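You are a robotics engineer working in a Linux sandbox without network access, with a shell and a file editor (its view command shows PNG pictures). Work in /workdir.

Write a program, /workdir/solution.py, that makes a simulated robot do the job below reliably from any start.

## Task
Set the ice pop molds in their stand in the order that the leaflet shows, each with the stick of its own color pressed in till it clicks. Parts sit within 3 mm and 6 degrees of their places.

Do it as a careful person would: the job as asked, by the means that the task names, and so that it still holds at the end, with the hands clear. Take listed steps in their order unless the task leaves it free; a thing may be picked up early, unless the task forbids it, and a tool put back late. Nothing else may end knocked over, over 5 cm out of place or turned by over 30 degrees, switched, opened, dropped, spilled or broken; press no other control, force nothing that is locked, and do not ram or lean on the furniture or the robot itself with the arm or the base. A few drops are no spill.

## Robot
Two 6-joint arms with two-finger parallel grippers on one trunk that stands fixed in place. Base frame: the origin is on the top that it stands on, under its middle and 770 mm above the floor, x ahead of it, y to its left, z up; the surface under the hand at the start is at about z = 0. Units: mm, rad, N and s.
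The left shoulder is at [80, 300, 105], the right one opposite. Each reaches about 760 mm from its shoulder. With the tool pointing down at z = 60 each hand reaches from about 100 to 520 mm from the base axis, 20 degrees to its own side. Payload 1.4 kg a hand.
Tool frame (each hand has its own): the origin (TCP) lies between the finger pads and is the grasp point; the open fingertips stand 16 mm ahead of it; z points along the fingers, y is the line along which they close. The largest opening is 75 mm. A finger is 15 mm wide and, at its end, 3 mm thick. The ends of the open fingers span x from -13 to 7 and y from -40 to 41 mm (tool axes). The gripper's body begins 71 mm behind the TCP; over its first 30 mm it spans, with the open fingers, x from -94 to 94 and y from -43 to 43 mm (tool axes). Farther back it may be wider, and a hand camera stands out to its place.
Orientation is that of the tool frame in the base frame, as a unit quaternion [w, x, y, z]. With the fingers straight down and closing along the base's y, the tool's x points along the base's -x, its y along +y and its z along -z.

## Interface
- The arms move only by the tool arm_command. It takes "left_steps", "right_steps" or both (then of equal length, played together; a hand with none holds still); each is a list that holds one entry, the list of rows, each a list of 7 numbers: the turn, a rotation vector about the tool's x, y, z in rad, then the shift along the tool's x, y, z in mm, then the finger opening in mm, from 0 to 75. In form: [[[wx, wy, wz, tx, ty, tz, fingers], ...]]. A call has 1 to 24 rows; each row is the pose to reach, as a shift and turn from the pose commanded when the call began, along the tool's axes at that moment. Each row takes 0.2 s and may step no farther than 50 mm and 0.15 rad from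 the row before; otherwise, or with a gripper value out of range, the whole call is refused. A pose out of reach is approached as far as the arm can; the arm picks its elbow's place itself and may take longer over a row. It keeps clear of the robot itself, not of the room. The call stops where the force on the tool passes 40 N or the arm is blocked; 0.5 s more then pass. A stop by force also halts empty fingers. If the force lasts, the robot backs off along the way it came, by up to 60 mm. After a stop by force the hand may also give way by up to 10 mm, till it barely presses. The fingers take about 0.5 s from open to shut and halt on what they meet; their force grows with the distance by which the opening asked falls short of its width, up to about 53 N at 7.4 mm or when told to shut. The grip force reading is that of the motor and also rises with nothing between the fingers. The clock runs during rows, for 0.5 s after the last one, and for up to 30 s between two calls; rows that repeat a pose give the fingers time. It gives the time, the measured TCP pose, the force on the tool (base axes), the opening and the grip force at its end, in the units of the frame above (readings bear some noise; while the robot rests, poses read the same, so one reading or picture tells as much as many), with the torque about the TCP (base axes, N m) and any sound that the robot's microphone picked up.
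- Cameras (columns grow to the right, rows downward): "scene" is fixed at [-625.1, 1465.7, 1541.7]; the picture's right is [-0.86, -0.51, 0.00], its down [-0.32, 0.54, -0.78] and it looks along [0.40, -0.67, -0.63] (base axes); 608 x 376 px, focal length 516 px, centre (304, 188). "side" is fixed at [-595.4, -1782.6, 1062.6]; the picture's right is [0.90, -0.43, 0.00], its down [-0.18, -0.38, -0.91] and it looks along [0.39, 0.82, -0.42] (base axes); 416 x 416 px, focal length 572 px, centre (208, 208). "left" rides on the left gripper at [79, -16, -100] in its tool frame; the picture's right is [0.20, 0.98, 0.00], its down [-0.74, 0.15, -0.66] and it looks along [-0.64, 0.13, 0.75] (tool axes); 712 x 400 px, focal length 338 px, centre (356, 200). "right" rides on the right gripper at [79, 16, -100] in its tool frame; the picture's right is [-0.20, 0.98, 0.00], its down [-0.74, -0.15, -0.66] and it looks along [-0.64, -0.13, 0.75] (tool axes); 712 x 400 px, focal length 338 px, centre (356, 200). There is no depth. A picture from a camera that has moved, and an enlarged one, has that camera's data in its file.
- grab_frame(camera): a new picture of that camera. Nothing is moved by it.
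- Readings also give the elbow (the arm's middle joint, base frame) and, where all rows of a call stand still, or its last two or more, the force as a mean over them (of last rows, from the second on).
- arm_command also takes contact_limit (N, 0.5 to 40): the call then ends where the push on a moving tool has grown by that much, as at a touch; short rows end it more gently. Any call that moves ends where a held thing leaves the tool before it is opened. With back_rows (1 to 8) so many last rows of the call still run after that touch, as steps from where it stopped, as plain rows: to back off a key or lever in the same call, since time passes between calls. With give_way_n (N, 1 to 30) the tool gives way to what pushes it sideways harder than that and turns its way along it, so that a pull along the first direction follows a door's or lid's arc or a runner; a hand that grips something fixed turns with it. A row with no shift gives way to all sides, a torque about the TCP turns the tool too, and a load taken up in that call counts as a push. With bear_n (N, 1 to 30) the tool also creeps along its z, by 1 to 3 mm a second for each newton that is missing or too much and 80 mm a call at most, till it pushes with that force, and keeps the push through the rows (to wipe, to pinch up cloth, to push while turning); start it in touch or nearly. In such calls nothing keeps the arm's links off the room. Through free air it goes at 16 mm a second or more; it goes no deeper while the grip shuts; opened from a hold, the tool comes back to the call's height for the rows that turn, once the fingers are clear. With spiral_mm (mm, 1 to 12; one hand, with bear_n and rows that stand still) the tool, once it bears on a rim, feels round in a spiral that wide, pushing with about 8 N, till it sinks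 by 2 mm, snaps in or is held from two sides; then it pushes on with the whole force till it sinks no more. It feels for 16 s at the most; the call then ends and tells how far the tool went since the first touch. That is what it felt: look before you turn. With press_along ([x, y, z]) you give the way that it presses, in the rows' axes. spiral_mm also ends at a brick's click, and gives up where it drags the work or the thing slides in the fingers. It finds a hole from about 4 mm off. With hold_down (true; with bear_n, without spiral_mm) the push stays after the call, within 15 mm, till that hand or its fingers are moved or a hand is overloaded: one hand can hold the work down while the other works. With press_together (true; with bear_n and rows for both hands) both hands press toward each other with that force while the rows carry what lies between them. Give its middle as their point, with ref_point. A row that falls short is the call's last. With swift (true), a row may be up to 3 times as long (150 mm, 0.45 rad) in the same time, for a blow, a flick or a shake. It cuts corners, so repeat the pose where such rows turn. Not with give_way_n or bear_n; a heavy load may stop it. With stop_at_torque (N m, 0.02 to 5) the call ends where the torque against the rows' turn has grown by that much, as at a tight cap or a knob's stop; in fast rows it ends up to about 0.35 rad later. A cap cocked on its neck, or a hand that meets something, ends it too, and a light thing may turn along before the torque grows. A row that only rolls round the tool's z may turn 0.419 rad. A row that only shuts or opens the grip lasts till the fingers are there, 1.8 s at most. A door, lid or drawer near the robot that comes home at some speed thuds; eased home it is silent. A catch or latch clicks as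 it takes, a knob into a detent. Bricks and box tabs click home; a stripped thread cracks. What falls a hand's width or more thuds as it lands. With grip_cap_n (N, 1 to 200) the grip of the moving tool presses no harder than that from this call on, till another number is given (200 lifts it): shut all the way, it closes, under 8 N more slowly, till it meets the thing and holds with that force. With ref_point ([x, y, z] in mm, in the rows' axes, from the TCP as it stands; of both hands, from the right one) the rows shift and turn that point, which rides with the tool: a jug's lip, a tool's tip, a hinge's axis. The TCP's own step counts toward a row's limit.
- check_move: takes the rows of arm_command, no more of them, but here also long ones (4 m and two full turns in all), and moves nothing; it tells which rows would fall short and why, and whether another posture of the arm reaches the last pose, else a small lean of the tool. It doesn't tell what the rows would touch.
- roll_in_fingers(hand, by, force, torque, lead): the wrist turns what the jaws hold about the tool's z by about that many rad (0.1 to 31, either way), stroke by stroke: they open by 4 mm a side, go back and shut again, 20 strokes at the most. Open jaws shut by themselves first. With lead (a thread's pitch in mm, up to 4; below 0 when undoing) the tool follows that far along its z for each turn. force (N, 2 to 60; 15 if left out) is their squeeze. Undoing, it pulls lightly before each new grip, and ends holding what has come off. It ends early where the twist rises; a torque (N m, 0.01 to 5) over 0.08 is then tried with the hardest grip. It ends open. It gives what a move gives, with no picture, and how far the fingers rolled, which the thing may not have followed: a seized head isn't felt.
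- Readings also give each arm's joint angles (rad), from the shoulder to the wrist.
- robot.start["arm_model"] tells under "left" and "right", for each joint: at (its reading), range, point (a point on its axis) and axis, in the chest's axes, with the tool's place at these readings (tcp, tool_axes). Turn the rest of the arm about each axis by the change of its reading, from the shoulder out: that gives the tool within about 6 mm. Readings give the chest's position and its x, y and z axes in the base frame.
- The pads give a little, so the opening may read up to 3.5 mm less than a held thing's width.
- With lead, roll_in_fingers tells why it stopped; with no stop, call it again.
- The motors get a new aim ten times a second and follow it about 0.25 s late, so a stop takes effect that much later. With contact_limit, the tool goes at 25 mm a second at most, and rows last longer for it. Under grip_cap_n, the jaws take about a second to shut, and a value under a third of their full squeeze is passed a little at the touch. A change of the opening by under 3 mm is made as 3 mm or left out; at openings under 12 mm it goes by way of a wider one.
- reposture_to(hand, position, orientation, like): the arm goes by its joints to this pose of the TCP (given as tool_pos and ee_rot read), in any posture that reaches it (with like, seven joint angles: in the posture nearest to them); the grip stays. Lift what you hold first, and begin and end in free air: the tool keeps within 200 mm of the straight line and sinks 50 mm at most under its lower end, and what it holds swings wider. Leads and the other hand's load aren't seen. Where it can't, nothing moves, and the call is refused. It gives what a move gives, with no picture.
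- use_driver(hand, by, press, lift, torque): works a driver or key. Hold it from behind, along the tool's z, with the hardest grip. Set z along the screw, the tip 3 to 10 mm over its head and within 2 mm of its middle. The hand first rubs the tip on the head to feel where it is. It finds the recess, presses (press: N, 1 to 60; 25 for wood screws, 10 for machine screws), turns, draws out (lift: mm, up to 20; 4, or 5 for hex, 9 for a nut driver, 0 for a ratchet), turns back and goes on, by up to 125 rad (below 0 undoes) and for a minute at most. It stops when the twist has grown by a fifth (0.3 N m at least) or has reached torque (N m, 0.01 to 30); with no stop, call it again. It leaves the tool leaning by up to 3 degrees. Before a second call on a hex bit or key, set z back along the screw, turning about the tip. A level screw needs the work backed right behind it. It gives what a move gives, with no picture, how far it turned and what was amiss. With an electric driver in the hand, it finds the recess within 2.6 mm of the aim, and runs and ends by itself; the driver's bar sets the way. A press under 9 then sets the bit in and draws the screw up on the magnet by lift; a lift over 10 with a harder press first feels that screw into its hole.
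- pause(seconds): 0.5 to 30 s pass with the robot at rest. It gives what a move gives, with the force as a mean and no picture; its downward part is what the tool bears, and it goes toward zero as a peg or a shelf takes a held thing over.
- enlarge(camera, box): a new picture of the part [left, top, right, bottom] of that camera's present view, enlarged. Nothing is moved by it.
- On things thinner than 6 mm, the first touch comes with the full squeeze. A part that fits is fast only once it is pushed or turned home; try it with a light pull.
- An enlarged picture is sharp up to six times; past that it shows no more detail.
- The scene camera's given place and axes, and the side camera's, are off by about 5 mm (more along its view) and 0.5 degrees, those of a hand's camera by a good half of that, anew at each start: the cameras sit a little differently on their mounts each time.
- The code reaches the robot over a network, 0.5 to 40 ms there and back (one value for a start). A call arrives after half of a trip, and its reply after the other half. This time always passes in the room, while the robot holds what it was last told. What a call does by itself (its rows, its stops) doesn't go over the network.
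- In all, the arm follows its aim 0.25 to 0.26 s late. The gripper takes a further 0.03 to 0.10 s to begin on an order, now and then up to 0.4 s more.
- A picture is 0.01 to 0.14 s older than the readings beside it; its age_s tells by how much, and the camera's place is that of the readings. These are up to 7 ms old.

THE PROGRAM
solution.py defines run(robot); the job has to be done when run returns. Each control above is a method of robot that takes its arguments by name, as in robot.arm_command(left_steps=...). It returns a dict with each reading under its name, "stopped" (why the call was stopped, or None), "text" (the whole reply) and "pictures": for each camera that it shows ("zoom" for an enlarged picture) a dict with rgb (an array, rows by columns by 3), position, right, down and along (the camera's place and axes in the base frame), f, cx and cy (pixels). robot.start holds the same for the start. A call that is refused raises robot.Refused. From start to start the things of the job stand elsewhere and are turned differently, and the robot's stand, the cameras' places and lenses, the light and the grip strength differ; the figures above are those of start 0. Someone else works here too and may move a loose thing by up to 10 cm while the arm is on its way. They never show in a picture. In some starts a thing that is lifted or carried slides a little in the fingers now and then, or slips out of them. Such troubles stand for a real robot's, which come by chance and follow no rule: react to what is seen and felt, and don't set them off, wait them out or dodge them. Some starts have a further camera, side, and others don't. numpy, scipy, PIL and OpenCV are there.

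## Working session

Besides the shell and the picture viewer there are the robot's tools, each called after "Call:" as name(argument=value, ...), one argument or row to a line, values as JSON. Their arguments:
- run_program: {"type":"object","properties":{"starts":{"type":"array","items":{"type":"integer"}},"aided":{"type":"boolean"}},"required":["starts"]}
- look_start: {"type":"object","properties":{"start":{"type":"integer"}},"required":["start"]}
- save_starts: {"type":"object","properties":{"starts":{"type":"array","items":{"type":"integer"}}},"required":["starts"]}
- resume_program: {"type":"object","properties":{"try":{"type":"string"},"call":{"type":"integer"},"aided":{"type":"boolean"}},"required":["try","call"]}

Start 0 reads:
time: 0.0
left_tool_pos: [397.7, 297.3, 126.1]
left_ee_rot: [-0.011, -0.001, 1.0, -0.001]
left_force: [-0.2, 0.0, 1.0]
left_moment: [-0.06, 0.04, -0.01]
left_gripper_width: 75.0
left_finger_force: 0.1
left_joint angles: [0.005, 0.456, 0.0, 1.264, 1.445, 1.569, 0.007]
left_elbow: [196.0, 299.0, 341.9]
right_tool_pos: [399.0, -295.5, 126.9]
right_ee_rot: [-0.01, -0.006, 1.0, 0.006]
right_force: [1.3, 0.4, 1.1]
right_moment: [0.03, 0.03, -0.01]
right_gripper_width: 75.0
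right_finger_force: 0.0
right_joint angles: [0.009, 0.457, 0.0, 1.255, 1.449, 1.559, -0.003]
right_elbow: [197.1, -299.2, 341.9]
chest position: [-0.0, -0.2, 105.1]
chest axes: [[1.0, 0.0, 0.0], [0.0, 1.0, 0.0], [0.0, 0.0, 1.0]]
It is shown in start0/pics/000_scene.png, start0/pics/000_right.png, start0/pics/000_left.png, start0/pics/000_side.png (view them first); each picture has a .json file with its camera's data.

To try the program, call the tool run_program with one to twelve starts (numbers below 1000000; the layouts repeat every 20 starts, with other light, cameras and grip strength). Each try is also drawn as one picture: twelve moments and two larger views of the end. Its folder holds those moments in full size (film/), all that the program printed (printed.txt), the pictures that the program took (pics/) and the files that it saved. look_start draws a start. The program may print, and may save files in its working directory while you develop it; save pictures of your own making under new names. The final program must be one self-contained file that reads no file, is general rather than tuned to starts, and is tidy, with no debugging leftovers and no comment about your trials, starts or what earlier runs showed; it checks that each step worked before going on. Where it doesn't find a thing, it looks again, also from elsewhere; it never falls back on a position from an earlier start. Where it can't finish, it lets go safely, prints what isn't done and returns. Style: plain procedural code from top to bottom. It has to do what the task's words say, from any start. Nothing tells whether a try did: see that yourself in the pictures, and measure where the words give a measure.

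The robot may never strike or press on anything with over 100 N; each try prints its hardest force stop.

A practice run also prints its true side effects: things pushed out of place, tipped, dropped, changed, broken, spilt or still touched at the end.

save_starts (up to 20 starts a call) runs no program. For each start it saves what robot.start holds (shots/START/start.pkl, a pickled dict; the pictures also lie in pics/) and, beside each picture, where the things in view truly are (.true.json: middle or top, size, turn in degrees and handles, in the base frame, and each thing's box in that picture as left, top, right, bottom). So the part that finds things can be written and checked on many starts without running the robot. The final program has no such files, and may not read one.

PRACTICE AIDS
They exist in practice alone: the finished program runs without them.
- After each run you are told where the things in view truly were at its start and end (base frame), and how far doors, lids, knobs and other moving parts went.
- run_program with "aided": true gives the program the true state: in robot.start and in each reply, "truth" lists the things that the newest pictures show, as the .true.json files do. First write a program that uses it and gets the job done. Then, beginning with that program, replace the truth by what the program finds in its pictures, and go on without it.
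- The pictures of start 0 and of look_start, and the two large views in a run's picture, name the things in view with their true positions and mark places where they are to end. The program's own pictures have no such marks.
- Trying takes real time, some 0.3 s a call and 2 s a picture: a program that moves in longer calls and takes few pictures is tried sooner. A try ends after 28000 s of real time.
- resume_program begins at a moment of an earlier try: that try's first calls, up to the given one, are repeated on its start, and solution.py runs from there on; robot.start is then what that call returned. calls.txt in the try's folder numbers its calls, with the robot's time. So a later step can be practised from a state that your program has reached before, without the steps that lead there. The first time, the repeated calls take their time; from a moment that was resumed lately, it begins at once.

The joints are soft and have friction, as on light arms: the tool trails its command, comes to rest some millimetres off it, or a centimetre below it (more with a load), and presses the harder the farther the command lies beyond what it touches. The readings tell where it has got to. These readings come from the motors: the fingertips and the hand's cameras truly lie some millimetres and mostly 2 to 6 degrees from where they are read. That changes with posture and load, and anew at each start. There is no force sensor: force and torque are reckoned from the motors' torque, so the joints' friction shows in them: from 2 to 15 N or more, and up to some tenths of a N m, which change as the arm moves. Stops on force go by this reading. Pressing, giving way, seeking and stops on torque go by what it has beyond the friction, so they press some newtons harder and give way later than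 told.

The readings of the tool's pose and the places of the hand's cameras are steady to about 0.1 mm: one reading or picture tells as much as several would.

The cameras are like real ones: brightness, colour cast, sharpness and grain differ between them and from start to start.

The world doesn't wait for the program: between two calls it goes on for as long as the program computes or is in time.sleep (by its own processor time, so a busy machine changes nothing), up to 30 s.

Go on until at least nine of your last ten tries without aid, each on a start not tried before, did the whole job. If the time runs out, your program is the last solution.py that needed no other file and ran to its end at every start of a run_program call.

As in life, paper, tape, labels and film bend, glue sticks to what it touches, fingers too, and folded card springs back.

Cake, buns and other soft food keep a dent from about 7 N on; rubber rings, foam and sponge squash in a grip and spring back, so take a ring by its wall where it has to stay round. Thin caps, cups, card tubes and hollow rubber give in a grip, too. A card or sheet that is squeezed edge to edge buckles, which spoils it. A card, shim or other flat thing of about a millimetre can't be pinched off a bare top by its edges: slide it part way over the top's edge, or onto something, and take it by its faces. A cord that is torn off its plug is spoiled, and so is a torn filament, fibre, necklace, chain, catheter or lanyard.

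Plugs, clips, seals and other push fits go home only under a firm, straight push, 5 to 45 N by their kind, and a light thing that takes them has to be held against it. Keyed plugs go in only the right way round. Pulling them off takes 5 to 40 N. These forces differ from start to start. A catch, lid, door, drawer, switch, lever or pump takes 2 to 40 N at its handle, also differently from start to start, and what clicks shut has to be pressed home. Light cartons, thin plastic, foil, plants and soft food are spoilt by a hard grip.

```bash
cd /workdir; ls -laR . | head -50; cat start0/pics/*.json; nproc; python3 -c "import cv2, scipy, numpy; print(cv2.__version__, scipy.__version__, numpy.__version__)"
```

```text
.:
total 16
drwxr-xr-x  4 agent agent 4096 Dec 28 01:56 .
drwxr-xr-x 22 root  root  4096 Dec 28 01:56 ..
drwxr-xr-x  2 agent agent 4096 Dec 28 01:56 pics
drwxr-xr-x  3 agent agent 4096 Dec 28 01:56 start0

./pics:
total 8
drwxr-xr-x 2 agent agent 4096 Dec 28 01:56 .
drwxr-xr-x 4 agent agent 4096 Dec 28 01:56 ..

./start0:
total 12
drwxr-xr-x 3 agent agent 4096 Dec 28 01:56 .
drwxr-xr-x 4 agent agent 4096 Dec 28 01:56 ..
drwxr-xr-x 2 agent agent 4096 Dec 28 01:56 pics

./start0/pics:
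total 1476
drwxr-xr-x 2 agent agent   4096 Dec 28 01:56 .
drwxr-xr-x 3 agent agent   4096 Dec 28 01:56 ..
-rw-r--r-- 1 agent agent    193 Jan  1  1970 000_left.json
-rw-r--r-- 1 agent agent 350383 Jan  1  1970 000_left.png
-rw-r--r-- 1 agent agent    193 Jan  1  1970 000_right.json
-rw-r--r-- 1 agent agent 453824 Jan  1  1970 000_right.png
-rw-r--r-- 1 agent agent    198 Jan  1  1970 000_scene.json
-rw-r--r-- 1 agent agent 365706 Jan  1  1970 000_scene.png
-rw-r--r-- 1 agent agent    198 Jan  1  1970 000_side.json
-rw-r--r-- 1 agent agent 310064 Jan  1  1970 000_side.png
{"position": [322.8, 280.2, 228.5], "right": [-0.2053, 0.9787, 0.0046], "down": [0.7533, 0.155, 0.6392], "along": [0.6248, 0.1346, -0.769], "f": 337.5, "cx": 356.0, "cy": 200.0, "age_s": 0.025}{"position": [320.3, -281.0, 229.4], "right": [0.19, 0.9818, 0.0084], "down": [0.7541, -0.1513, 0.639], "along": [0.6287, -0.115, -0.7691], "f": 337.5, "cx": 356.0, "cy": 200.0, "age_s": 0.041}{"position": [-625.1, 1465.7, 1541.7], "right": [-0.858, -0.5137, 0.0], "down": [-0.3222, 0.5381, -0.7789], "along": [0.4001, -0.6683, -0.6271], "f": 516.5, "cx": 304.0, "cy": 188.0, "age_s": 0.046}{"position": [-595.4, -1782.6, 1062.6], "right": [0.9018, -0.4322, 0.0], "down": [-0.1812, -0.378, -0.9079], "along": [0.3924, 0.8187, -0.4191], "f": 571.5, "cx": 208.0, "cy": 208.0, "age_s": 0.049}2
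4.12.0 1.16.1 2.3.5
```

View /workdir/start0/pics/000_scene.png

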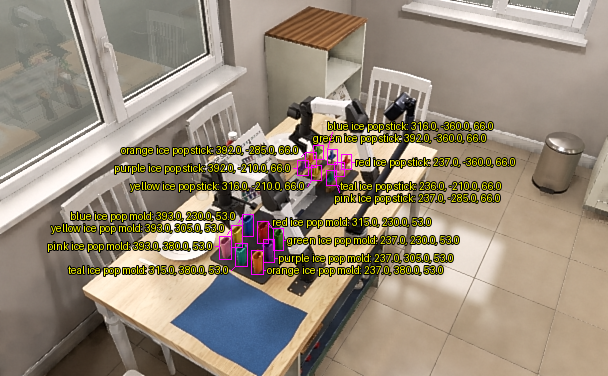

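View /workdir/start0/pics/000_right.png

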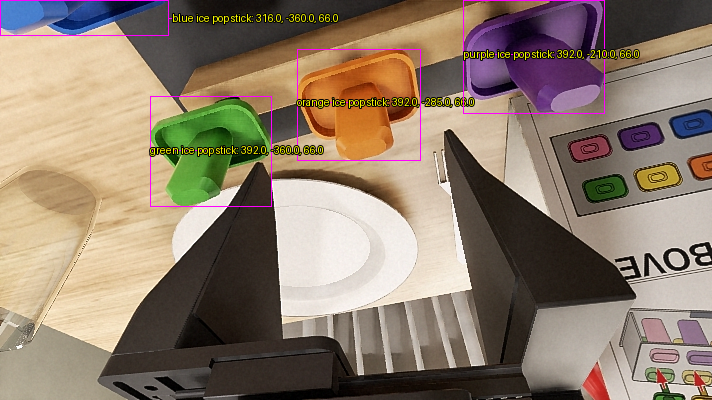

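View /workdir/start0/pics/000_left.png

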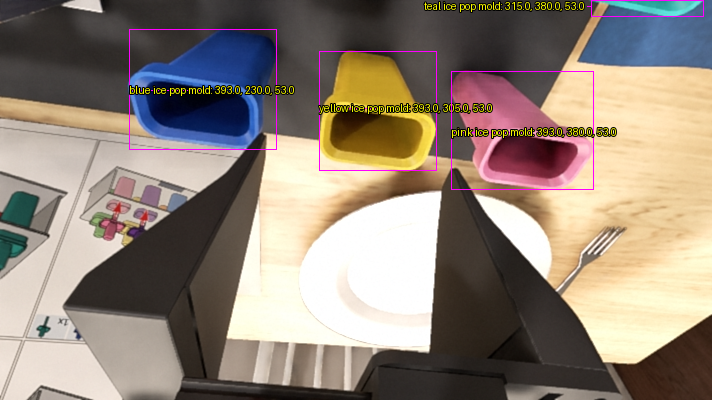

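View /workdir/start0/pics/000_side.png

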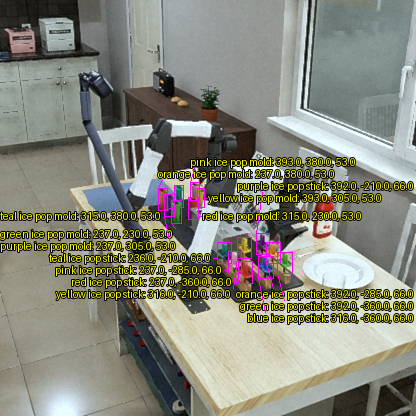

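Call:
save_starts(
  starts=[0,1,2,3,4,5,6,7,8,9,10,11,12,13,14,15,16,17,18,19],
)

```text
shots/0: start.pkl, pics/000_scene.true.json, pics/000_right.true.json, pics/000_left.true.json, pics/000_side.true.json
shots/1: start.pkl, pics/000_scene.true.json, pics/000_right.true.json, pics/000_left.true.json, pics/000_side.true.json
shots/2: start.pkl, pics/000_scene.true.json, pics/000_right.true.json, pics/000_left.true.json, pics/000_side.true.json
shots/3: start.pkl, pics/000_scene.true.json, pics/000_right.true.json, pics/000_left.true.json, pics/000_side.true.json
shots/4: start.pkl, pics/000_scene.true.json, pics/000_right.true.json, pics/000_left.true.json, pics/000_side.true.json
shots/5: start.pkl, pics/000_scene.true.json, pics/000_right.true.json, pics/000_left.true.json, pics/000_side.true.json
shots/6: start.pkl, pics/000_scene.true.json, pics/000_right.true.json, pics/000_left.true.json, pics/000_side.true.json
shots/7: start.pkl, pics/000_scene.true.json, pics/000_right.true.json, pics/000_left.true.json, pics/000_side.true.json
shots/8: start.pkl, pics/000_scene.true.json, pics/000_right.true.json, pics/000_left.true.json, pics/000_side.true.json
shots/9: start.pkl, pics/000_scene.true.json, pics/000_right.true.json, pics/000_left.true.json, pics/000_side.true.json
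shots/10: start.pkl, pics/000_scene.true.json, pics/000_right.true.json, pics/000_left.true.json, pics/000_side.true.json
shots/11: start.pkl, pics/000_scene.true.json, pics/000_right.true.json, pics/000_left.true.json, pics/000_side.true.json
shots/12: start.pkl, pics/000_scene.true.json, pics/000_right.true.json, pics/000_left.true.json, pics/000_side.true.json
shots/13: start.pkl, pics/000_scene.true.json, pics/000_right.true.json, pics/000_left.true.json, pics/000_side.true.json
shots/14: start.pkl, pics/000_scene.true.json, pics/000_right.true.json, pics/000_left.true.json, pics/000_side.true.json
shots/15: start.pkl, pics/000_scene.true.json, pics/000_right.true.json, pics/000_left.true.json, pics/000_side.true.json
shots/16: start.pkl, pics/000_scene.true.json, pics/000_right.true.json, pics/000_left.true.json, pics/000_side.true.json
shots/17: start.pkl, pics/000_scene.true.json, pics/000_right.true.json, pics/000_left.true.json, pics/000_side.true.json
shots/18: start.pkl, pics/000_scene.true.json, pics/000_right.true.json, pics/000_left.true.json, pics/000_side.true.json
shots/19: start.pkl, pics/000_scene.true.json, pics/000_right.true.json, pics/000_left.true.json, pics/000_side.true.json
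```

Call:
look_start(
  start=1,
)

```text
time: 0.0
left_tool_pos: [398.6, 296.9, 112.8]
left_ee_rot: [-0.009, 0.0, 1.0, -0.002]
left_force: [-1.3, -0.1, -0.5]
left_moment: [0.0, -0.02, -0.02]
left_gripper_width: 75.0
left_finger_force: 0.1
left_joint angles: [0.007, 0.45, 0.0, 1.323, 1.386, 1.567, 0.007]
left_elbow: [195.0, 298.8, 343.1]
right_tool_pos: [397.6, -293.1, 120.8]
right_ee_rot: [-0.015, 0.001, 1.0, 0.007]
right_force: [0.6, 0.9, 0.0]
right_moment: [0.06, 0.02, -0.03]
right_gripper_width: 75.0
right_finger_force: 0.0
right_joint angles: [0.012, 0.459, 0.0, 1.279, 1.433, 1.557, 0.012]
right_elbow: [196.9, -298.0, 342.1]
chest position: [0.1, -0.0, 104.9]
chest axes: [[1.0, 0.0, 0.0], [0.0, 1.0, 0.0], [0.0, 0.0, 1.0]]
pictures: runs/002_start1/pics/000_scene.png, runs/002_start1/pics/000_right.png, runs/002_start1/pics/000_left.png, runs/002_start1/pics/000_side.png
```

```bash
cd /workdir; cat shots/0/pics/000_scene.true.json | head -c 3000; echo; python3 -c "
import pickle
s=pickle.load(open('shots/0/start.pkl','rb'))
for k,v in s.items():
    if k=='pictures':
        for c,p in v.items(): print(c,{a:(b.shape if a=='rgb' else b) for a,b in p.items()})
    else: print(k,':',v)
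"
```

```text
{"time_s": 0.0, "things": [{"name": "red ice pop mold", "centre": [315.0, 230.0, 53.0], "size": [49.0, 29.0, 88.0], "yaw": -90.0, "tilt": 0, "foot_top_z": [9.0, 97.0], "box": [257, 221, 268, 243]}, {"name": "orange ice pop mold", "centre": [237.0, 380.0, 53.0], "size": [49.0, 29.0, 88.0], "yaw": -90.0, "tilt": 0, "foot_top_z": [9.0, 97.0], "box": [251, 250, 263, 274]}, {"name": "yellow ice pop mold", "centre": [393.0, 305.0, 53.0], "size": [49.0, 29.0, 88.0], "yaw": -90.0, "tilt": 0, "foot_top_z": [9.0, 97.0], "box": [231, 225, 242, 247]}, {"name": "green ice pop mold", "centre": [237.0, 230.0, 53.0], "size": [49.0, 29.0, 88.0], "yaw": -90.0, "tilt": 0, "foot_top_z": [9.0, 97.0], "box": [273, 228, 283, 250]}, {"name": "teal ice pop mold", "centre": [315.0, 380.0, 53.0], "size": [49.0, 29.0, 88.0], "yaw": -90.0, "tilt": 0, "foot_top_z": [9.0, 97.0], "box": [235, 243, 247, 266]}, {"name": "blue ice pop mold", "centre": [393.0, 230.0, 53.0], "size": [49.0, 29.0, 88.0], "yaw": -90.0, "tilt": 0, "foot_top_z": [9.0, 97.0], "box": [242, 214, 253, 236]}, {"name": "purple ice pop mold", "centre": [237.0, 305.0, 53.0], "size": [49.0, 29.0, 88.0], "yaw": -90.0, "tilt": 0, "foot_top_z": [9.0, 97.0], "box": [263, 239, 274, 262]}, {"name": "pink ice pop mold", "centre": [393.0, 380.0, 53.0], "size": [49.0, 29.0, 88.0], "yaw": -90.0, "tilt": 0, "foot_top_z": [9.0, 97.0], "box": [219, 236, 231, 259]}, {"name": "red ice pop stick", "centre": [237.0, -360.0, 66.0], "size": [53.0, 33.0, 106.0], "yaw": -90.0, "tilt": 0, "foot_top_z": [13.0, 119.0], "box": [341, 154, 351, 169]}, {"name": "orange ice pop stick", "centre": [392.0, -285.0, 66.0], "size": [53.0, 33.0, 106.0], "yaw": -90.0, "tilt": 2, "foot_top_z": [13.0, 120.0], "box": [305, 152, 316, 167]}, {"name": "yellow ice pop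 stick", "centre": [316.0, -210.0, 66.0], "size": [53.0, 33.0, 106.0], "yaw": -90.0, "tilt": 1, "foot_top_z": [13.0, 119.0], "box": [311, 165, 321, 180]}, {"name": "green ice pop stick", "centre": [392.0, -360.0, 66.0], "size": [53.0, 33.0, 106.0], "yaw": -90.0, "tilt": 1, "foot_top_z": [13.0, 119.0], "box": [313, 145, 323, 159]}, {"name": "teal ice pop stick", "centre": [236.0, -210.0, 66.0], "size": [53.0, 33.0, 106.0], "yaw": -90.0, "tilt": 1, "foot_top_z": [13.0, 119.0], "box": [326, 170, 336, 185]}, {"name": "blue ice pop stick", "centre": [316.0, -360.0, 66.0], "size": [53.0, 33.0, 106.0], "yaw": -90.0, "tilt": 1, "foot_top_z": [13.0, 119.0], "box": [327, 149, 337, 164]}, {"name": "purple ice pop stick", "centre": [392.0, -210.0, 66.0], "size": [53.0, 33.0, 106.0], "yaw": -90.0, "tilt": 1, "foot_top_z": [13.0, 119.0], "box": [297, 160, 308, 175]}, {"name": "pink ice pop stick", "centre": [237.0, -285.0, 66.0], "size": [53.0, 33.0, 106.0], "yaw": -90.0, "tilt": 0, "foot_top_z": [13.0, 119.0], "box": [334, 162, 344, 176]}]}
stopped : None
text : time: 0.0
left_tool_pos: [397.7, 297.3, 126.1]
left_ee_rot: [-0.011, -0.001, 1.0, -0.001]
left_force: [-0.2, 0.0, 1.0]
left_moment: [-0.06, 0.04, -0.01]
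left_gripper_width: 75.0
left_finger_force: 0.1
left_joint angles: [0.005, 0.456, 0.0, 1.264, 1.445, 1.569, 0.007]
left_elbow: [196.0, 299.0, 341.9]
right_tool_pos: [399.0, -295.5, 126.9]
right_ee_rot: [-0.01, -0.006, 1.0, 0.006]
right_force: [1.3, 0.4, 1.1]
right_moment: [0.03, 0.03, -0.01]
right_gripper_width: 75.0
right_finger_force: 0.0
right_joint angles: [0.009, 0.457, 0.0, 1.255, 1.449, 1.559, -0.003]
right_elbow: [197.1, -299.2, 341.9]
chest position: [-0.0, -0.2, 105.1]
chest axes: [[1.0, 0.0, 0.0], [0.0, 1.0, 0.0], [0.0, 0.0, 1.0]]
time : 0.0
left_tool_pos : [397.7, 297.3, 126.1]
left_ee_rot : [-0.011, -0.001, 1.0, -0.001]
left_force : [-0.2, 0.0, 1.0]
left_moment : [-0.06, 0.04, -0.01]
left_gripper_width : 75.0
left_finger_force : 0.1
left_joint angles : [0.005, 0.456, 0.0, 1.264, 1.445, 1.569, 0.007]
left_elbow : [196.0, 299.0, 341.9]
right_tool_pos : [399.0, -295.5, 126.9]
right_ee_rot : [-0.01, -0.006, 1.0, 0.006]
right_force : [1.3, 0.4, 1.1]
right_moment : [0.03, 0.03, -0.01]
right_gripper_width : 75.0
right_finger_force : 0.0
right_joint angles : [0.009, 0.457, 0.0, 1.255, 1.449, 1.559, -0.003]
right_elbow : [197.1, -299.2, 341.9]
chest position : [-0.0, -0.2, 105.1]
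chest axes : [[1.0, 0.0, 0.0], [0.0, 1.0, 0.0], [0.0, 0.0, 1.0]]
scene {'position': array([-625.1, 1465.7, 1541.7]), 'right': array([-0.858 , -0.5137,  0.    ]), 'down': array([-0.3222,  0.5381, -0.7789]), 'along': array([ 0.4001, -0.6683, -0.6271]), 'f': 516.5, 'cx': 304.0, 'cy': 188.0, 'age_s': 0.046, 'rgb': (376, 608, 3)}
right {'position': array([ 320.3, -281. ,  229.4]), 'right': array([0.19  , 0.9818, 0.0084]), 'down': array([ 0.7541, -0.1513,  0.639 ]), 'along': array([ 0.6287, -0.115 , -0.7691]), 'f': 337.5, 'cx': 356.0, 'cy': 200.0, 'age_s': 0.041, 'rgb': (400, 712, 3)}
left {'position': array([322.8, 280.2, 228.5]), 'right': array([-0.2053,  0.9787,  0.0046]), 'down': array([0.7533, 0.155 , 0.6392]), 'along': array([ 0.6248,  0.1346, -0.769 ]), 'f': 337.5, 'cx': 356.0, 'cy': 200.0, 'age_s': 0.025, 'rgb': (400, 712, 3)}
side {'position': array([ -595.4, -1782.6,  1062.6]), 'right': array([ 0.9018, -0.4322,  0.    ]), 'down': array([-0.1812, -0.378 , -0.9079]), 'along': array([ 0.3924,  0.8187, -0.4191]), 'f': 571.5, 'cx': 208.0, 'cy': 208.0, 'age_s': 0.049, 'rgb': (416, 416, 3)}
arm_model : {'left': {'at': [0.00593, 0.45518, 0.0, 1.26327, 1.44583, 1.56923, 0.00768], 'range': [[-2.58309, 3.01942], [-1.53589, 2.05949], [0.0, 0.0], [0.03491, 3.05433], [-1.53589, 1.53589], [0.03491, 3.10669], [-2.05949, 2.05949]], 'point': [[60.0, 300.0, -40.9], [80.0, 299.9, 0.0], [80.0, 299.9, 0.0], [196.0, 299.2, 237.2], [447.2, 297.7, 260.5], [485.0, 297.5, 185.6], [444.7, 297.7, 151.2]], 'axis': [[0.0, 0.0, -1.0], [0.0059, 1.0, 0.0], [0.0, 0.0, 0.0], [0.0059, 1.0, 0.0], [0.0059, 1.0, 0.0], [0.9997, -0.0059, -0.0226], [0.0226, 0.0014, 0.9997]], 'slides': [False, False, False, False, False, False, False], 'tcp': [397.8, 297.4, 21.2], 'tool_axes': [[-0.9997, -0.0018, 0.0226], [-0.0018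, 1.0, -0.0013], [-0.0226, -0.0014, -0.9997]]}, 'right': {'at': [0.00838, 0.45815, 0.0, 1.25576, 1.44775, 1.55928, -0.00419], 'range': [[-2.58309, 3.01942], [-1.53589, 2.05949], [0.0, 0.0], [0.03491, 3.05433], [-1.53589, 1.53589], [0.03491, 3.10669], [-2.05949, 2.05949]], 'point': [[60.0, -300.0, -40.9], [80.0, -299.8, 0.0], [80.0, -299.8, 0.0], [196.8, -298.8, 236.8], [447.8, -296.8, 261.3], [485.8, -296.5, 186.5], [445.6, -296.4, 152.0]], 'axis': [[0.0, 0.0, 1.0], [-0.0083, 1.0, 0.0], [0.0, 0.0, 0.0], [-0.0083, 1.0, 0.0], [-0.0083, 1.0, 0.0], [-0.9998, -0.0083, 0.02], [-0.0201, 0.0114, -0.9997]], 'slides': [False, False, False, False, False, False, False], 'tcp': [399.0, -295.4, 21.9], 'tool_axes': [[-0.9997, -0.0126, 0.02], [-0.0123, 0.9999, 0.0117], [-0.0201, 0.0114, -0.9997]]}}
```

```bash
cd /workdir; python3 -c "
import json
for i in range(20):
    t=json.load(open(f'shots/{i}/pics/000_scene.true.json'))
    print(i, type(t), len(t))
    L=t if isinstance(t,list) else t.get('things')
    print('   ', '; '.join(str(x.get('name'))+' '+str(x.get('middle') or x.get('top'))+' '+str(x.get('turn')) for x in L).replace('ice pop ',''))
"
```

```text
0 <class 'dict'> 2
    red mold None None; orange mold None None; yellow mold None None; green mold None None; teal mold None None; blue mold None None; purple mold None None; pink mold None None; red stick None None; orange stick None None; yellow stick None None; green stick None None; teal stick None None; blue stick None None; purple stick None None; pink stick None None
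1 <class 'dict'> 2
    red mold None None; orange mold None None; yellow mold None None; green mold None None; teal mold None None; blue mold None None; purple mold None None; pink mold None None; red stick None None; orange stick None None; yellow stick None None; green stick None None; teal stick None None; blue stick None None; purple stick None None; pink stick None None
2 <class 'dict'> 2
    red mold None None; orange mold None None; yellow mold None None; green mold None None; teal mold None None; blue mold None None; purple mold None None; pink mold None None; red stick None None; orange stick None None; yellow stick None None; green stick None None; teal stick None None; blue stick None None; purple stick None None; pink stick None None
3 <class 'dict'> 2
    red mold None None; orange mold None None; yellow mold None None; green mold None None; teal mold None None; blue mold None None; purple mold None None; pink mold None None; red stick None None; orange stick None None; yellow stick None None; green stick None None; teal stick None None; blue stick None None; purple stick None None; pink stick None None
4 <class 'dict'> 2
    red mold None None; orange mold None None; yellow mold None None; green mold None None; teal mold None None; blue mold None None; purple mold None None; pink mold None None; red stick None None; orange stick None None; yellow stick None None; green stick None None; teal stick None None; blue stick None None; purple stick None None; pink stick None None
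5 <class 'dict'> 2
    red mold None None; orange mold None None; yellow mold None None; green mold None None; teal mold None None; blue mold None None; purple mold None None; pink mold None None; red stick None None; orange stick None None; yellow stick None None; green stick None None; teal stick None None; blue stick None None; purple stick None None; pink stick None None
6 <class 'dict'> 2
    red mold None None; orange mold None None; yellow mold None None; green mold None None; teal mold None None; blue mold None None; purple mold None None; pink mold None None; red stick None None; orange stick None None; yellow stick None None; green stick None None; teal stick None None; blue stick None None; purple stick None None; pink stick None None
7 <class 'dict'> 2
    red mold None None; orange mold None None; yellow mold None None; green mold None None; teal mold None None; blue mold None None; purple mold None None; pink mold None None; red stick None None; orange stick None None; yellow stick None None; green stick None None; teal stick None None; blue stick None None; purple stick None None; pink stick None None
8 <class 'dict'> 2
    red mold None None; orange mold None None; yellow mold None None; green mold None None; teal mold None None; blue mold None None; purple mold None None; pink mold None None; red stick None None; orange stick None None; yellow stick None None; green stick None None; teal stick None None; blue stick None None; purple stick None None; pink stick None None
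9 <class 'dict'> 2
    red mold None None; orange mold None None; yellow mold None None; green mold None None; teal mold None None; blue mold None None; purple mold None None; pink mold None None; red stick None None; orange stick None None; yellow stick None None; green stick None None; teal stick None None; blue stick None None; purple stick None None; pink stick None None
10 <class 'dict'> 2
    red mold None None; orange mold None None; yellow mold None None; green mold None None; teal mold None None; blue mold None None; purple mold None None; pink mold None None; red stick None None; orange stick None None; yellow stick None None; green stick None None; teal stick None None; blue stick None None; purple stick None None; pink stick None None
11 <class 'dict'> 2
    red mold None None; orange mold None None; yellow mold None None; green mold None None; teal mold None None; blue mold None None; purple mold None None; pink mold None None; red stick None None; orange stick None None; yellow stick None None; green stick None None; teal stick None None; blue stick None None; purple stick None None; pink stick None None
12 <class 'dict'> 2
    red mold None None; orange mold None None; yellow mold None None; green mold None None; teal mold None None; blue mold None None; purple mold None None; pink mold None None; red stick None None; orange stick None None; yellow stick None None; green stick None None; teal stick None None; blue stick None None; purple stick None None; pink stick None None
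13 <class 'dict'> 2
    red mold None None; orange mold None None; yellow mold None None; green mold None None; teal mold None None; blue mold None None; purple mold None None; pink mold None None; red stick None None; orange stick None None; yellow stick None None; green stick None None; teal stick None None; blue stick None None; purple stick None None; pink stick None None
14 <class 'dict'> 2
    red mold None None; orange mold None None; yellow mold None None; green mold None None; teal mold None None; blue mold None None; purple mold None None; pink mold None None; red stick None None; orange stick None None; yellow stick None None; green stick None None; teal stick None None; blue stick None None; purple stick None None; pink stick None None
15 <class 'dict'> 2
    red mold None None; orange mold None None; yellow mold None None; green mold None None; teal mold None None; blue mold None None; purple mold None None; pink mold None None; red stick None None; orange stick None None; yellow stick None None; green stick None None; teal stick None None; blue stick None None; purple stick None None; pink stick None None
16 <class 'dict'> 2
    red mold None None; orange mold None None; yellow mold None None; green mold None None; teal mold None None; blue mold None None; purple mold None None; pink mold None None; red stick None None; orange stick None None; yellow stick None None; green stick None None; teal stick None None; blue stick None None; purple stick None None; pink stick None None
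17 <class 'dict'> 2
    red mold None None; orange mold None None; yellow mold None None; green mold None None; teal mold None None; blue mold None None; purple mold None None; pink mold None None; red stick None None; orange stick None None; yellow stick None None; green stick None None; teal stick None None; blue stick None None; purple stick None None; pink stick None None
18 <class 'dict'> 2
    red mold None None; orange mold None None; yellow mold None None; green mold None None; teal mold None None; blue mold None None; purple mold None None; pink mold None None; red stick None None; orange stick None None; yellow stick None None; green stick None None; teal stick None None; blue stick None None; purple stick None None; pink stick None None
19 <class 'dict'> 2
    red mold None None; orange mold None None; yellow mold None None; green mold None None; teal mold None None; blue mold None None; purple mold None None; pink mold None None; red stick None None; orange stick None None; yellow stick None None; green stick None None; teal stick None None; blue stick None None; purple stick None None; pink stick None None
```

```bash
cd /workdir; python3 -c "
import json,pickle,glob
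for i in range(20):
    T={}
    for f in glob.glob(f'shots/{i}/pics/*.true.json'):
        for x in json.load(open(f))['things']: T[x['name']]=x
    s=pickle.load(open(f'shots/{i}/start.pkl','rb'))
    print(i, len(T), s['left_tool_pos'], s['right_tool_pos'], s['chest position'], [ (k,round(p['f'])) for k,p in s['pictures'].items()])
    for kind in ('mold','stick'):
        L=sorted([x for x in T.values() if kind in x['name']], key=lambda x:(round(x['centre'][0]/30),x['centre'][1]))
        print('   ',kind, L[0]['size'],L[0]['foot_top_z'],' '.join('%s(%d,%d,%d)'%(x['name'][:3],x['centre'][0],x['centre'][1],x['yaw']) for x in L))
    print('   other',[k for k in T if 'mold' not in k and 'stick' not in k])
"
```

```text
0 16 [397.7, 297.3, 126.1] [399.0, -295.5, 126.9] [-0.0, -0.2, 105.1] [('scene', 516), ('right', 338), ('left', 338), ('side', 572)]
    mold [49.0, 29.0, 88.0] [9.0, 97.0] gre(237,230,-90) pur(237,305,-90) ora(237,380,-90) red(315,230,-90) tea(315,380,-90) blu(393,230,-90) yel(393,305,-90) pin(393,380,-90)
    stick [53.0, 33.0, 106.0] [13.0, 119.0] red(237,-360,-90) pin(237,-285,-90) tea(236,-210,-90) blu(316,-360,-90) yel(316,-210,-90) gre(392,-360,-90) ora(392,-285,-90) pur(392,-210,-90)
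   other []
1 16 [398.6, 296.9, 112.8] [397.6, -293.1, 120.8] [0.1, -0.0, 104.9] [('scene', 386), ('right', 338), ('left', 338), ('side', 572)]
    mold [49.0, 29.0, 88.0] [9.0, 97.0] gre(237,230,-90) pur(237,305,-90) ora(237,380,-90) red(315,230,-90) tea(315,380,-90) blu(393,230,-90) yel(393,305,-90) pin(393,380,-90)
    stick [53.0, 33.0, 106.0] [13.0, 119.0] red(237,-360,-90) pin(237,-285,-90) tea(236,-210,-90) blu(316,-360,-90) yel(316,-210,-90) gre(392,-360,-90) ora(393,-285,-90) pur(392,-210,-90)
   other []
2 16 [396.9, 297.0, 114.8] [395.3, -294.8, 121.8] [0.1, -0.0, 105.0] [('scene', 516), ('right', 338), ('left', 338), ('side', 572)]
    mold [49.0, 29.0, 88.0] [9.0, 97.0] gre(237,230,-90) pur(237,305,-90) ora(237,380,-90) red(315,230,-90) tea(315,380,-90) blu(393,230,-90) yel(393,305,-90) pin(393,380,-90)
    stick [53.0, 33.0, 106.0] [13.0, 119.0] red(237,-360,-90) pin(237,-285,-90) tea(236,-210,-90) blu(316,-360,-90) yel(316,-210,-90) gre(392,-360,-90) ora(392,-285,-90) pur(392,-210,-90)
   other []
3 16 [395.2, 297.5, 128.3] [399.1, -293.4, 127.0] [0.1, -0.1, 104.8] [('scene', 387), ('right', 338), ('left', 338), ('side', 572)]
    mold [49.0, 29.0, 88.0] [9.0, 97.0] gre(237,230,-90) pur(237,305,-90) ora(237,380,-90) red(315,230,-90) tea(315,380,-90) blu(393,230,-90) yel(393,305,-90) pin(393,380,-90)
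    stick [53.0, 33.0, 106.0] [13.0, 119.0] red(237,-360,-90) pin(237,-285,-90) tea(236,-210,-90) blu(316,-360,-90) yel(316,-210,-90) gre(392,-360,-90) ora(393,-285,-90) pur(392,-210,-90)
   other []
4 16 [397.5, 296.7, 113.9] [396.2, -293.8, 121.3] [0.1, -0.0, 105.0] [('scene', 393), ('right', 338), ('left', 338), ('side', 572)]
    mold [49.0, 29.0, 88.0] [9.0, 97.0] gre(237,230,-90) pur(237,305,-90) ora(237,380,-90) red(315,230,-90) tea(315,380,-90) blu(393,230,-90) yel(393,305,-90) pin(393,380,-90)
    stick [53.0, 33.0, 106.0] [13.0, 119.0] red(237,-360,-90) pin(237,-285,-90) tea(236,-210,-90) blu(316,-360,-90) yel(316,-210,-90) gre(392,-360,-90) ora(393,-285,-90) pur(392,-210,-90)
   other []
5 16 [397.0, 296.8, 113.8] [397.8, -292.7, 120.7] [-0.2, 0.2, 104.9] [('scene', 516), ('right', 338), ('left', 338), ('side', 572)]
    mold [49.0, 29.0, 88.0] [9.0, 97.0] gre(237,230,-90) pur(237,305,-90) ora(237,380,-90) red(315,230,-90) tea(315,380,-90) blu(393,230,-90) yel(393,305,-90) pin(393,380,-90)
    stick [53.0, 33.0, 106.0] [13.0, 119.0] red(237,-360,-90) pin(237,-285,-90) tea(236,-210,-90) blu(316,-360,-90) yel(316,-210,-90) gre(392,-360,-90) ora(392,-284,-90) pur(392,-210,-90)
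   other []
6 16 [398.2, 297.3, 119.9] [398.6, -294.5, 127.6] [0.0, -0.2, 105.0] [('scene', 516), ('right', 338), ('left', 338), ('side', 572)]
    mold [49.0, 29.0, 88.0] [9.0, 97.0] gre(237,230,-90) pur(237,305,-90) ora(237,380,-90) red(315,230,-90) tea(315,380,-90) blu(393,230,-90) yel(393,305,-90) pin(393,380,-90)
    stick [53.0, 33.0, 106.0] [13.0, 119.0] red(237,-360,-90) pin(237,-285,-90) tea(236,-210,-90) blu(316,-360,-90) yel(316,-210,-90) gre(392,-360,-90) ora(392,-285,-90) pur(392,-210,-90)
   other []
7 16 [396.2, 297.4, 116.4] [398.1, -293.0, 120.7] [-0.1, -0.1, 105.0] [('scene', 516), ('right', 338), ('left', 338), ('side', 459)]
    mold [49.0, 29.0, 88.0] [9.0, 97.0] gre(237,230,-90) pur(237,305,-90) ora(237,380,-90) red(315,230,-90) tea(315,380,-90) blu(393,230,-90) yel(393,305,-90) pin(393,380,-90)
    stick [53.0, 33.0, 106.0] [13.0, 119.0] red(237,-360,-90) pin(237,-285,-90) tea(236,-210,-90) blu(316,-360,-90) yel(316,-210,-90) gre(392,-360,-90) ora(394,-285,-90) pur(392,-210,-90)
   other []
8 16 [397.2, 296.6, 111.8] [398.7, -294.1, 119.4] [0.1, 0.1, 105.1] [('scene', 415), ('right', 338), ('left', 338), ('side', 436)]
    mold [49.0, 29.0, 88.0] [9.0, 97.0] gre(237,230,-90) pur(237,305,-90) ora(237,380,-90) red(315,230,-90) tea(315,380,-90) blu(393,230,-90) yel(393,305,-90) pin(393,380,-90)
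    stick [53.0, 33.0, 106.0] [13.0, 119.0] red(237,-360,-90) pin(237,-285,-90) tea(236,-210,-90) blu(316,-360,-90) yel(316,-210,-90) gre(392,-360,-90) ora(392,-285,-90) pur(392,-210,-90)
   other []
9 16 [397.4, 296.7, 114.0] [396.3, -294.1, 121.2] [0.1, 0.0, 105.1] [('scene', 516), ('right', 338), ('left', 338), ('side', 572)]
    mold [49.0, 29.0, 88.0] [9.0, 97.0] gre(237,230,-90) pur(237,305,-90) ora(237,380,-90) red(315,230,-90) tea(315,380,-90) blu(393,230,-90) yel(393,305,-90) pin(393,380,-90)
    stick [53.0, 33.0, 106.0] [13.0, 119.0] red(237,-360,-90) pin(237,-285,-90) tea(236,-210,-90) blu(316,-360,-90) yel(316,-210,-90) gre(392,-360,-90) ora(393,-285,-90) pur(392,-210,-90)
   other []
10 16 [398.5, 296.8, 116.5] [397.7, -294.3, 119.1] [-0.2, -0.1, 105.0] [('scene', 516), ('right', 338), ('left', 338), ('side', 572)]
    mold [49.0, 29.0, 88.0] [9.0, 97.0] gre(237,230,-90) pur(237,305,-90) ora(237,380,-90) red(315,230,-90) tea(315,380,-90) blu(393,230,-90) yel(393,305,-90) pin(393,380,-90)
    stick [53.0, 33.0, 106.0] [13.0, 119.0] red(237,-360,-90) pin(237,-285,-90) tea(236,-210,-90) blu(316,-360,-90) yel(316,-210,-90) gre(392,-360,-90) ora(392,-285,-90) pur(392,-210,-90)
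   other []
11 16 [396.8, 297.1, 114.6] [395.5, -293.7, 121.6] [0.1, 0.2, 105.0] [('scene', 516), ('right', 338), ('left', 338), ('side', 545)]
    mold [49.0, 29.0, 88.0] [9.0, 97.0] gre(237,230,-90) pur(237,305,-90) ora(237,380,-90) red(315,230,-90) tea(315,380,-90) blu(393,230,-90) yel(393,305,-90) pin(393,380,-90)
    stick [53.0, 33.0, 106.0] [13.0, 119.0] red(237,-360,-90) pin(237,-285,-90) tea(236,-210,-90) blu(316,-360,-90) yel(316,-210,-90) gre(392,-360,-90) ora(392,-285,-90) pur(392,-210,-90)
   other []
12 16 [396.8, 296.7, 113.9] [397.2, -292.4, 120.8] [0.1, 0.1, 105.0] [('scene', 516), ('right', 338), ('left', 338), ('side', 550)]
    mold [49.0, 29.0, 88.0] [9.0, 97.0] gre(237,230,-90) pur(237,305,-90) ora(237,380,-90) red(315,230,-90) tea(315,380,-90) blu(393,230,-90) yel(393,305,-90) pin(393,380,-90)
    stick [53.0, 33.0, 106.0] [13.0, 119.0] red(237,-360,-90) pin(237,-285,-90) tea(236,-210,-90) blu(316,-360,-90) yel(316,-210,-90) gre(392,-360,-90) ora(394,-286,-91) pur(392,-210,-90)
   other []
13 16 [399.3, 297.9, 113.0] [398.2, -293.8, 122.7] [0.1, 0.1, 104.9] [('scene', 360), ('right', 338), ('left', 338), ('side', 572)]
    mold [49.0, 29.0, 88.0] [9.0, 97.0] gre(237,230,-90) pur(237,305,-90) ora(237,380,-90) red(315,230,-90) tea(315,380,-90) blu(393,230,-90) yel(393,305,-90) pin(393,380,-90)
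    stick [53.0, 33.0, 106.0] [13.0, 119.0] red(237,-360,-90) pin(237,-285,-90) tea(236,-210,-90) blu(316,-360,-90) yel(316,-210,-90) gre(392,-360,-90) ora(392,-285,-90) pur(392,-210,-90)
   other []
14 16 [396.7, 297.1, 120.5] [399.4, -293.8, 126.3] [0.0, -0.1, 104.9] [('scene', 516), ('right', 338), ('left', 338), ('side', 572)]
    mold [49.0, 29.0, 88.0] [9.0, 97.0] gre(237,230,-90) pur(237,305,-90) ora(237,380,-90) red(315,230,-90) tea(315,380,-90) blu(393,230,-90) yel(393,305,-90) pin(393,380,-90)
    stick [53.0, 33.0, 106.0] [13.0, 119.0] red(237,-360,-90) pin(237,-285,-90) tea(236,-210,-90) blu(316,-360,-90) yel(316,-210,-90) gre(392,-360,-90) ora(393,-285,-91) pur(392,-210,-90)
   other []
15 16 [397.0, 297.1, 113.8] [396.8, -293.9, 120.8] [-0.0, -0.1, 105.1] [('scene', 516), ('right', 338), ('left', 338), ('side', 572)]
    mold [49.0, 29.0, 88.0] [9.0, 97.0] gre(237,230,-90) pur(237,305,-90) ora(237,380,-90) red(315,230,-90) tea(315,380,-90) blu(393,230,-90) yel(393,305,-90) pin(393,380,-90)
    stick [53.0, 33.0, 106.0] [13.0, 119.0] red(237,-360,-90) pin(237,-285,-90) tea(236,-210,-90) blu(316,-360,-90) yel(316,-210,-90) gre(392,-360,-90) ora(392,-286,-90) pur(392,-210,-90)
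   other []
16 16 [397.3, 297.0, 113.6] [396.7, -294.0, 121.1] [-0.2, 0.0, 104.8] [('scene', 507), ('right', 338), ('left', 338), ('side', 572)]
    mold [49.0, 29.0, 88.0] [9.0, 97.0] gre(237,230,-90) pur(237,305,-90) ora(237,380,-90) red(315,230,-90) tea(315,380,-90) blu(393,230,-90) yel(393,305,-90) pin(393,380,-90)
    stick [53.0, 33.0, 106.0] [13.0, 119.0] red(237,-360,-90) pin(237,-285,-90) tea(236,-210,-90) blu(316,-360,-90) yel(316,-210,-90) gre(392,-360,-90) ora(392,-285,-90) pur(392,-210,-90)
   other []
17 16 [397.1, 297.1, 113.7] [398.7, -293.2, 120.6] [0.1, -0.2, 104.9] [('scene', 516), ('right', 338), ('left', 338), ('side', 572)]
    mold [49.0, 29.0, 88.0] [9.0, 97.0] gre(237,230,-90) pur(237,305,-90) ora(237,380,-90) red(315,230,-90) tea(315,380,-90) blu(393,230,-90) yel(393,305,-90) pin(393,380,-90)
    stick [53.0, 33.0, 106.0] [13.0, 119.0] red(237,-360,-90) pin(237,-285,-90) tea(236,-210,-90) blu(316,-360,-90) yel(316,-210,-90) gre(392,-360,-90) ora(392,-285,-90) pur(392,-210,-90)
   other []
18 16 [397.3, 297.3, 114.6] [397.7, -292.9, 121.2] [0.1, -0.0, 105.1] [('scene', 516), ('right', 338), ('left', 338), ('side', 572)]
    mold [49.0, 29.0, 88.0] [9.0, 97.0] gre(237,230,-90) pur(237,305,-90) ora(237,380,-90) red(315,230,-90) tea(315,380,-90) blu(393,230,-90) yel(393,305,-90) pin(393,380,-90)
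    stick [53.0, 33.0, 106.0] [13.0, 119.0] red(237,-360,-90) pin(237,-285,-90) tea(236,-210,-90) blu(316,-360,-90) yel(316,-210,-90) gre(392,-360,-90) ora(393,-285,-90) pur(392,-210,-90)
   other []
19 16 [398.5, 297.2, 113.6] [396.3, -293.4, 121.3] [0.0, -0.1, 105.0] [('scene', 514), ('right', 338), ('left', 338), ('side', 572)]
    mold [49.0, 29.0, 88.0] [9.0, 97.0] gre(237,230,-90) pur(237,305,-90) ora(237,380,-90) red(315,230,-90) tea(315,380,-90) blu(393,230,-90) yel(393,305,-90) pin(393,380,-90)
    stick [53.0, 33.0, 106.0] [13.0, 119.0] red(237,-360,-90) pin(237,-285,-90) tea(236,-210,-90) blu(316,-360,-90) yel(316,-210,-90) gre(392,-360,-90) ora(392,-285,-90) pur(392,-210,-90)
   other []
```

```bash
cd /workdir; mkdir -p v; python3 -c "
import pickle,cv2,numpy as np
for c in ('scene',):
    ims=[]
    for i in range(6):
        s=pickle.load(open(f'shots/{i}/start.pkl','rb'))
        ims.append(s['pictures'][c]['rgb'][:,:,::-1])
    cv2.imwrite(f'v/{c}.png',np.vstack([np.hstack(ims[k:k+2]) for k in (0,2,4)]))
"
```

```text
(no output)
```

View /workdir/v/scene.png

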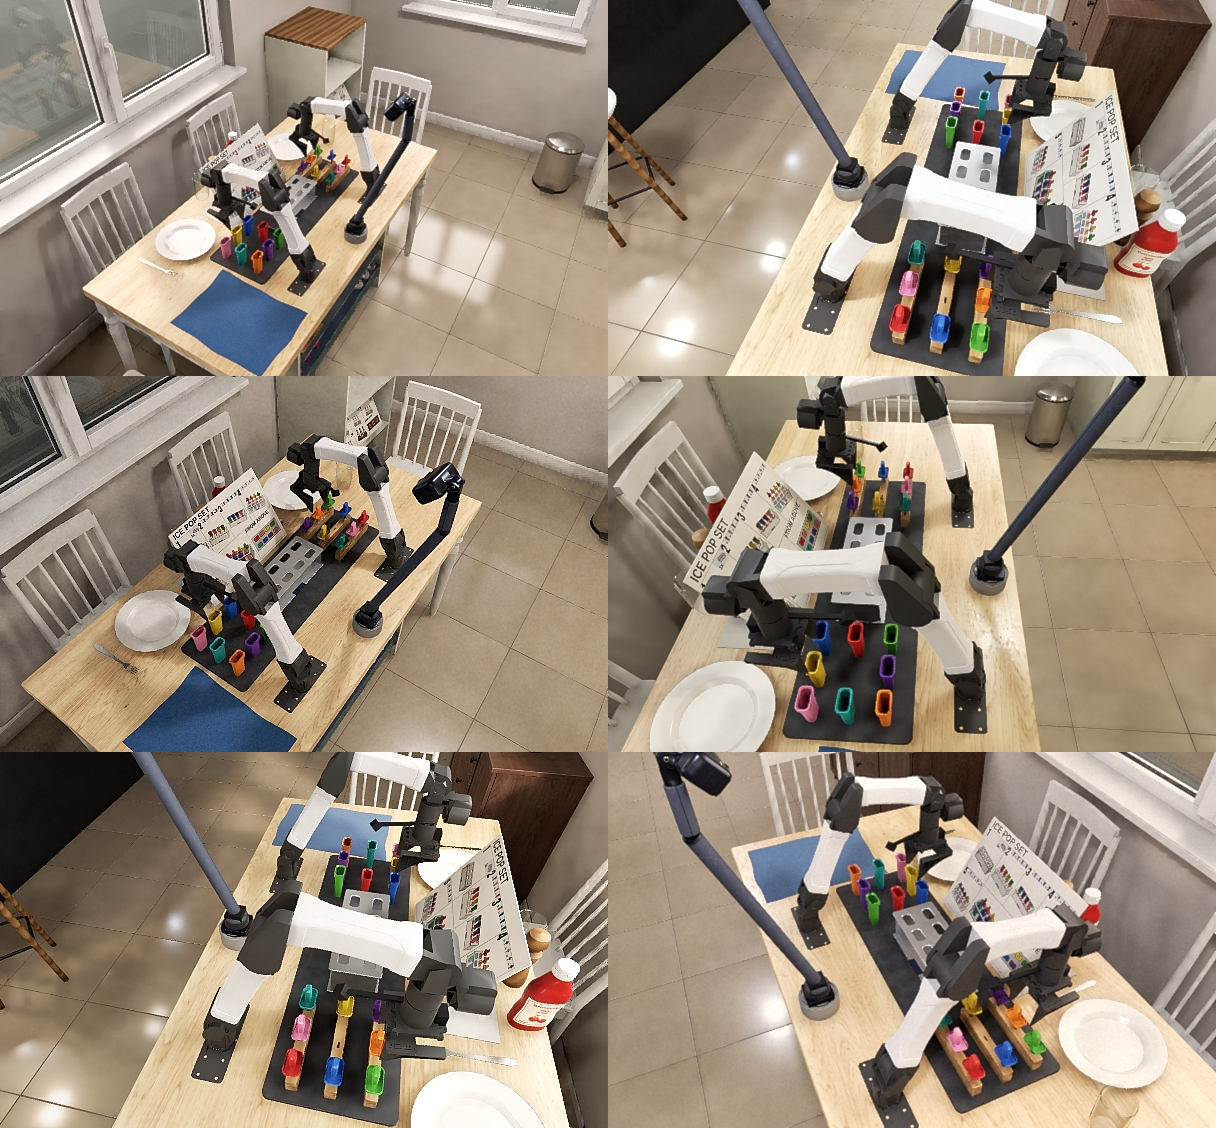

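```bash
cd /workdir; cat > lib_motion.py <<'EOF'
import numpy as np
from scipy.spatial.transform import Rotation as Rot
def q2R(q): return Rot.from_quat([q[1],q[2],q[3],q[0]]).as_matrix()
DOWN=np.diag([-1.,1.,-1.])
def Rz(a): return Rot.from_euler('z',a,degrees=True).as_matrix()
def Ry(a): return Rot.from_euler('y',a,degrees=True).as_matrix()
def Rx(a): return Rot.from_euler('x',a,degrees=True).as_matrix()
EOF
cat > solution.py <<'EOF'
import numpy as np, pickle, cv2
from scipy.spatial.transform import Rotation as Rot
def q2R(q): return Rot.from_quat([q[1],q[2],q[3],q[0]]).as_matrix()
DOWN=np.diag([-1.,1.,-1.])
def Rz(a): return Rot.from_euler('z',a,degrees=True).as_matrix()
def Ry(a): return Rot.from_euler('y',a,degrees=True).as_matrix()
def Rx(a): return Rot.from_euler('x',a,degrees=True).as_matrix()
def run(robot):
    cmd={h:[np.array([400.,300 if h=='left' else -300,135.]),DOWN.copy()] for h in ('left','right')}
    log=[]
    def move(h,p,R,g=75,**kw):
        p0,R0=cmd[h]; p=np.array(p,float)
        w=Rot.from_matrix(R0.T@R).as_rotvec(); t=R0.T@(p-p0)
        n=int(max(1,np.ceil(np.linalg.norm(t)/30),np.ceil(np.linalg.norm(w)/0.12)))
        rows=[list(w*(i+1)/n)+list(t*(i+1)/n)+[g] for i in range(n)]
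        r=robot.arm_command(**{h+'_steps':[rows]},**kw)
        cmd[h]=[p,R]
        print(h,p,'->',r[h+'_tool_pos'],np.degrees(Rot.from_matrix(q2R(r[h+'_ee_rot'])@R.T).as_rotvec()).round(1),r['stopped'],list(r['pictures']),r[h+'_force'])
        log.append(r)
        return r
    def pic(c):
        r=robot.grab_frame(camera=c); log.append(r); return r
    r=move('left',[400,300,220],DOWN); print(r['text'])
    move('right',[400,-300,220],DOWN)
    r=pic('scene'); print(r['text'])
    move('left',[280,300,220],DOWN); pic('left')
    move('right',[280,-300,220],DOWN); pic('right')
    move('left',[280,100,220],DOWN); pic('left')
    move('left',[280,0,220],DOWN); pic('left')
    r=robot.enlarge(camera='left',box=[200,0,556,200]); print(r['text']); log.append(r)
    move('left',[280,0,260],Ry(-25)@DOWN); pic('left')
    move('left',[230,0,220],DOWN); pic('left')
    move('left',[280,0,170],DOWN); pic('left')
    move('left',[280,0,220],DOWN)
    move('left',[280,300,220],DOWN)
    move('right',[280,0,220],DOWN); pic('right')
    move('right',[280,-300,220],DOWN)
    pickle.dump(log,open('log.pkl','wb'))
EOF
```

```text
(no output)
```

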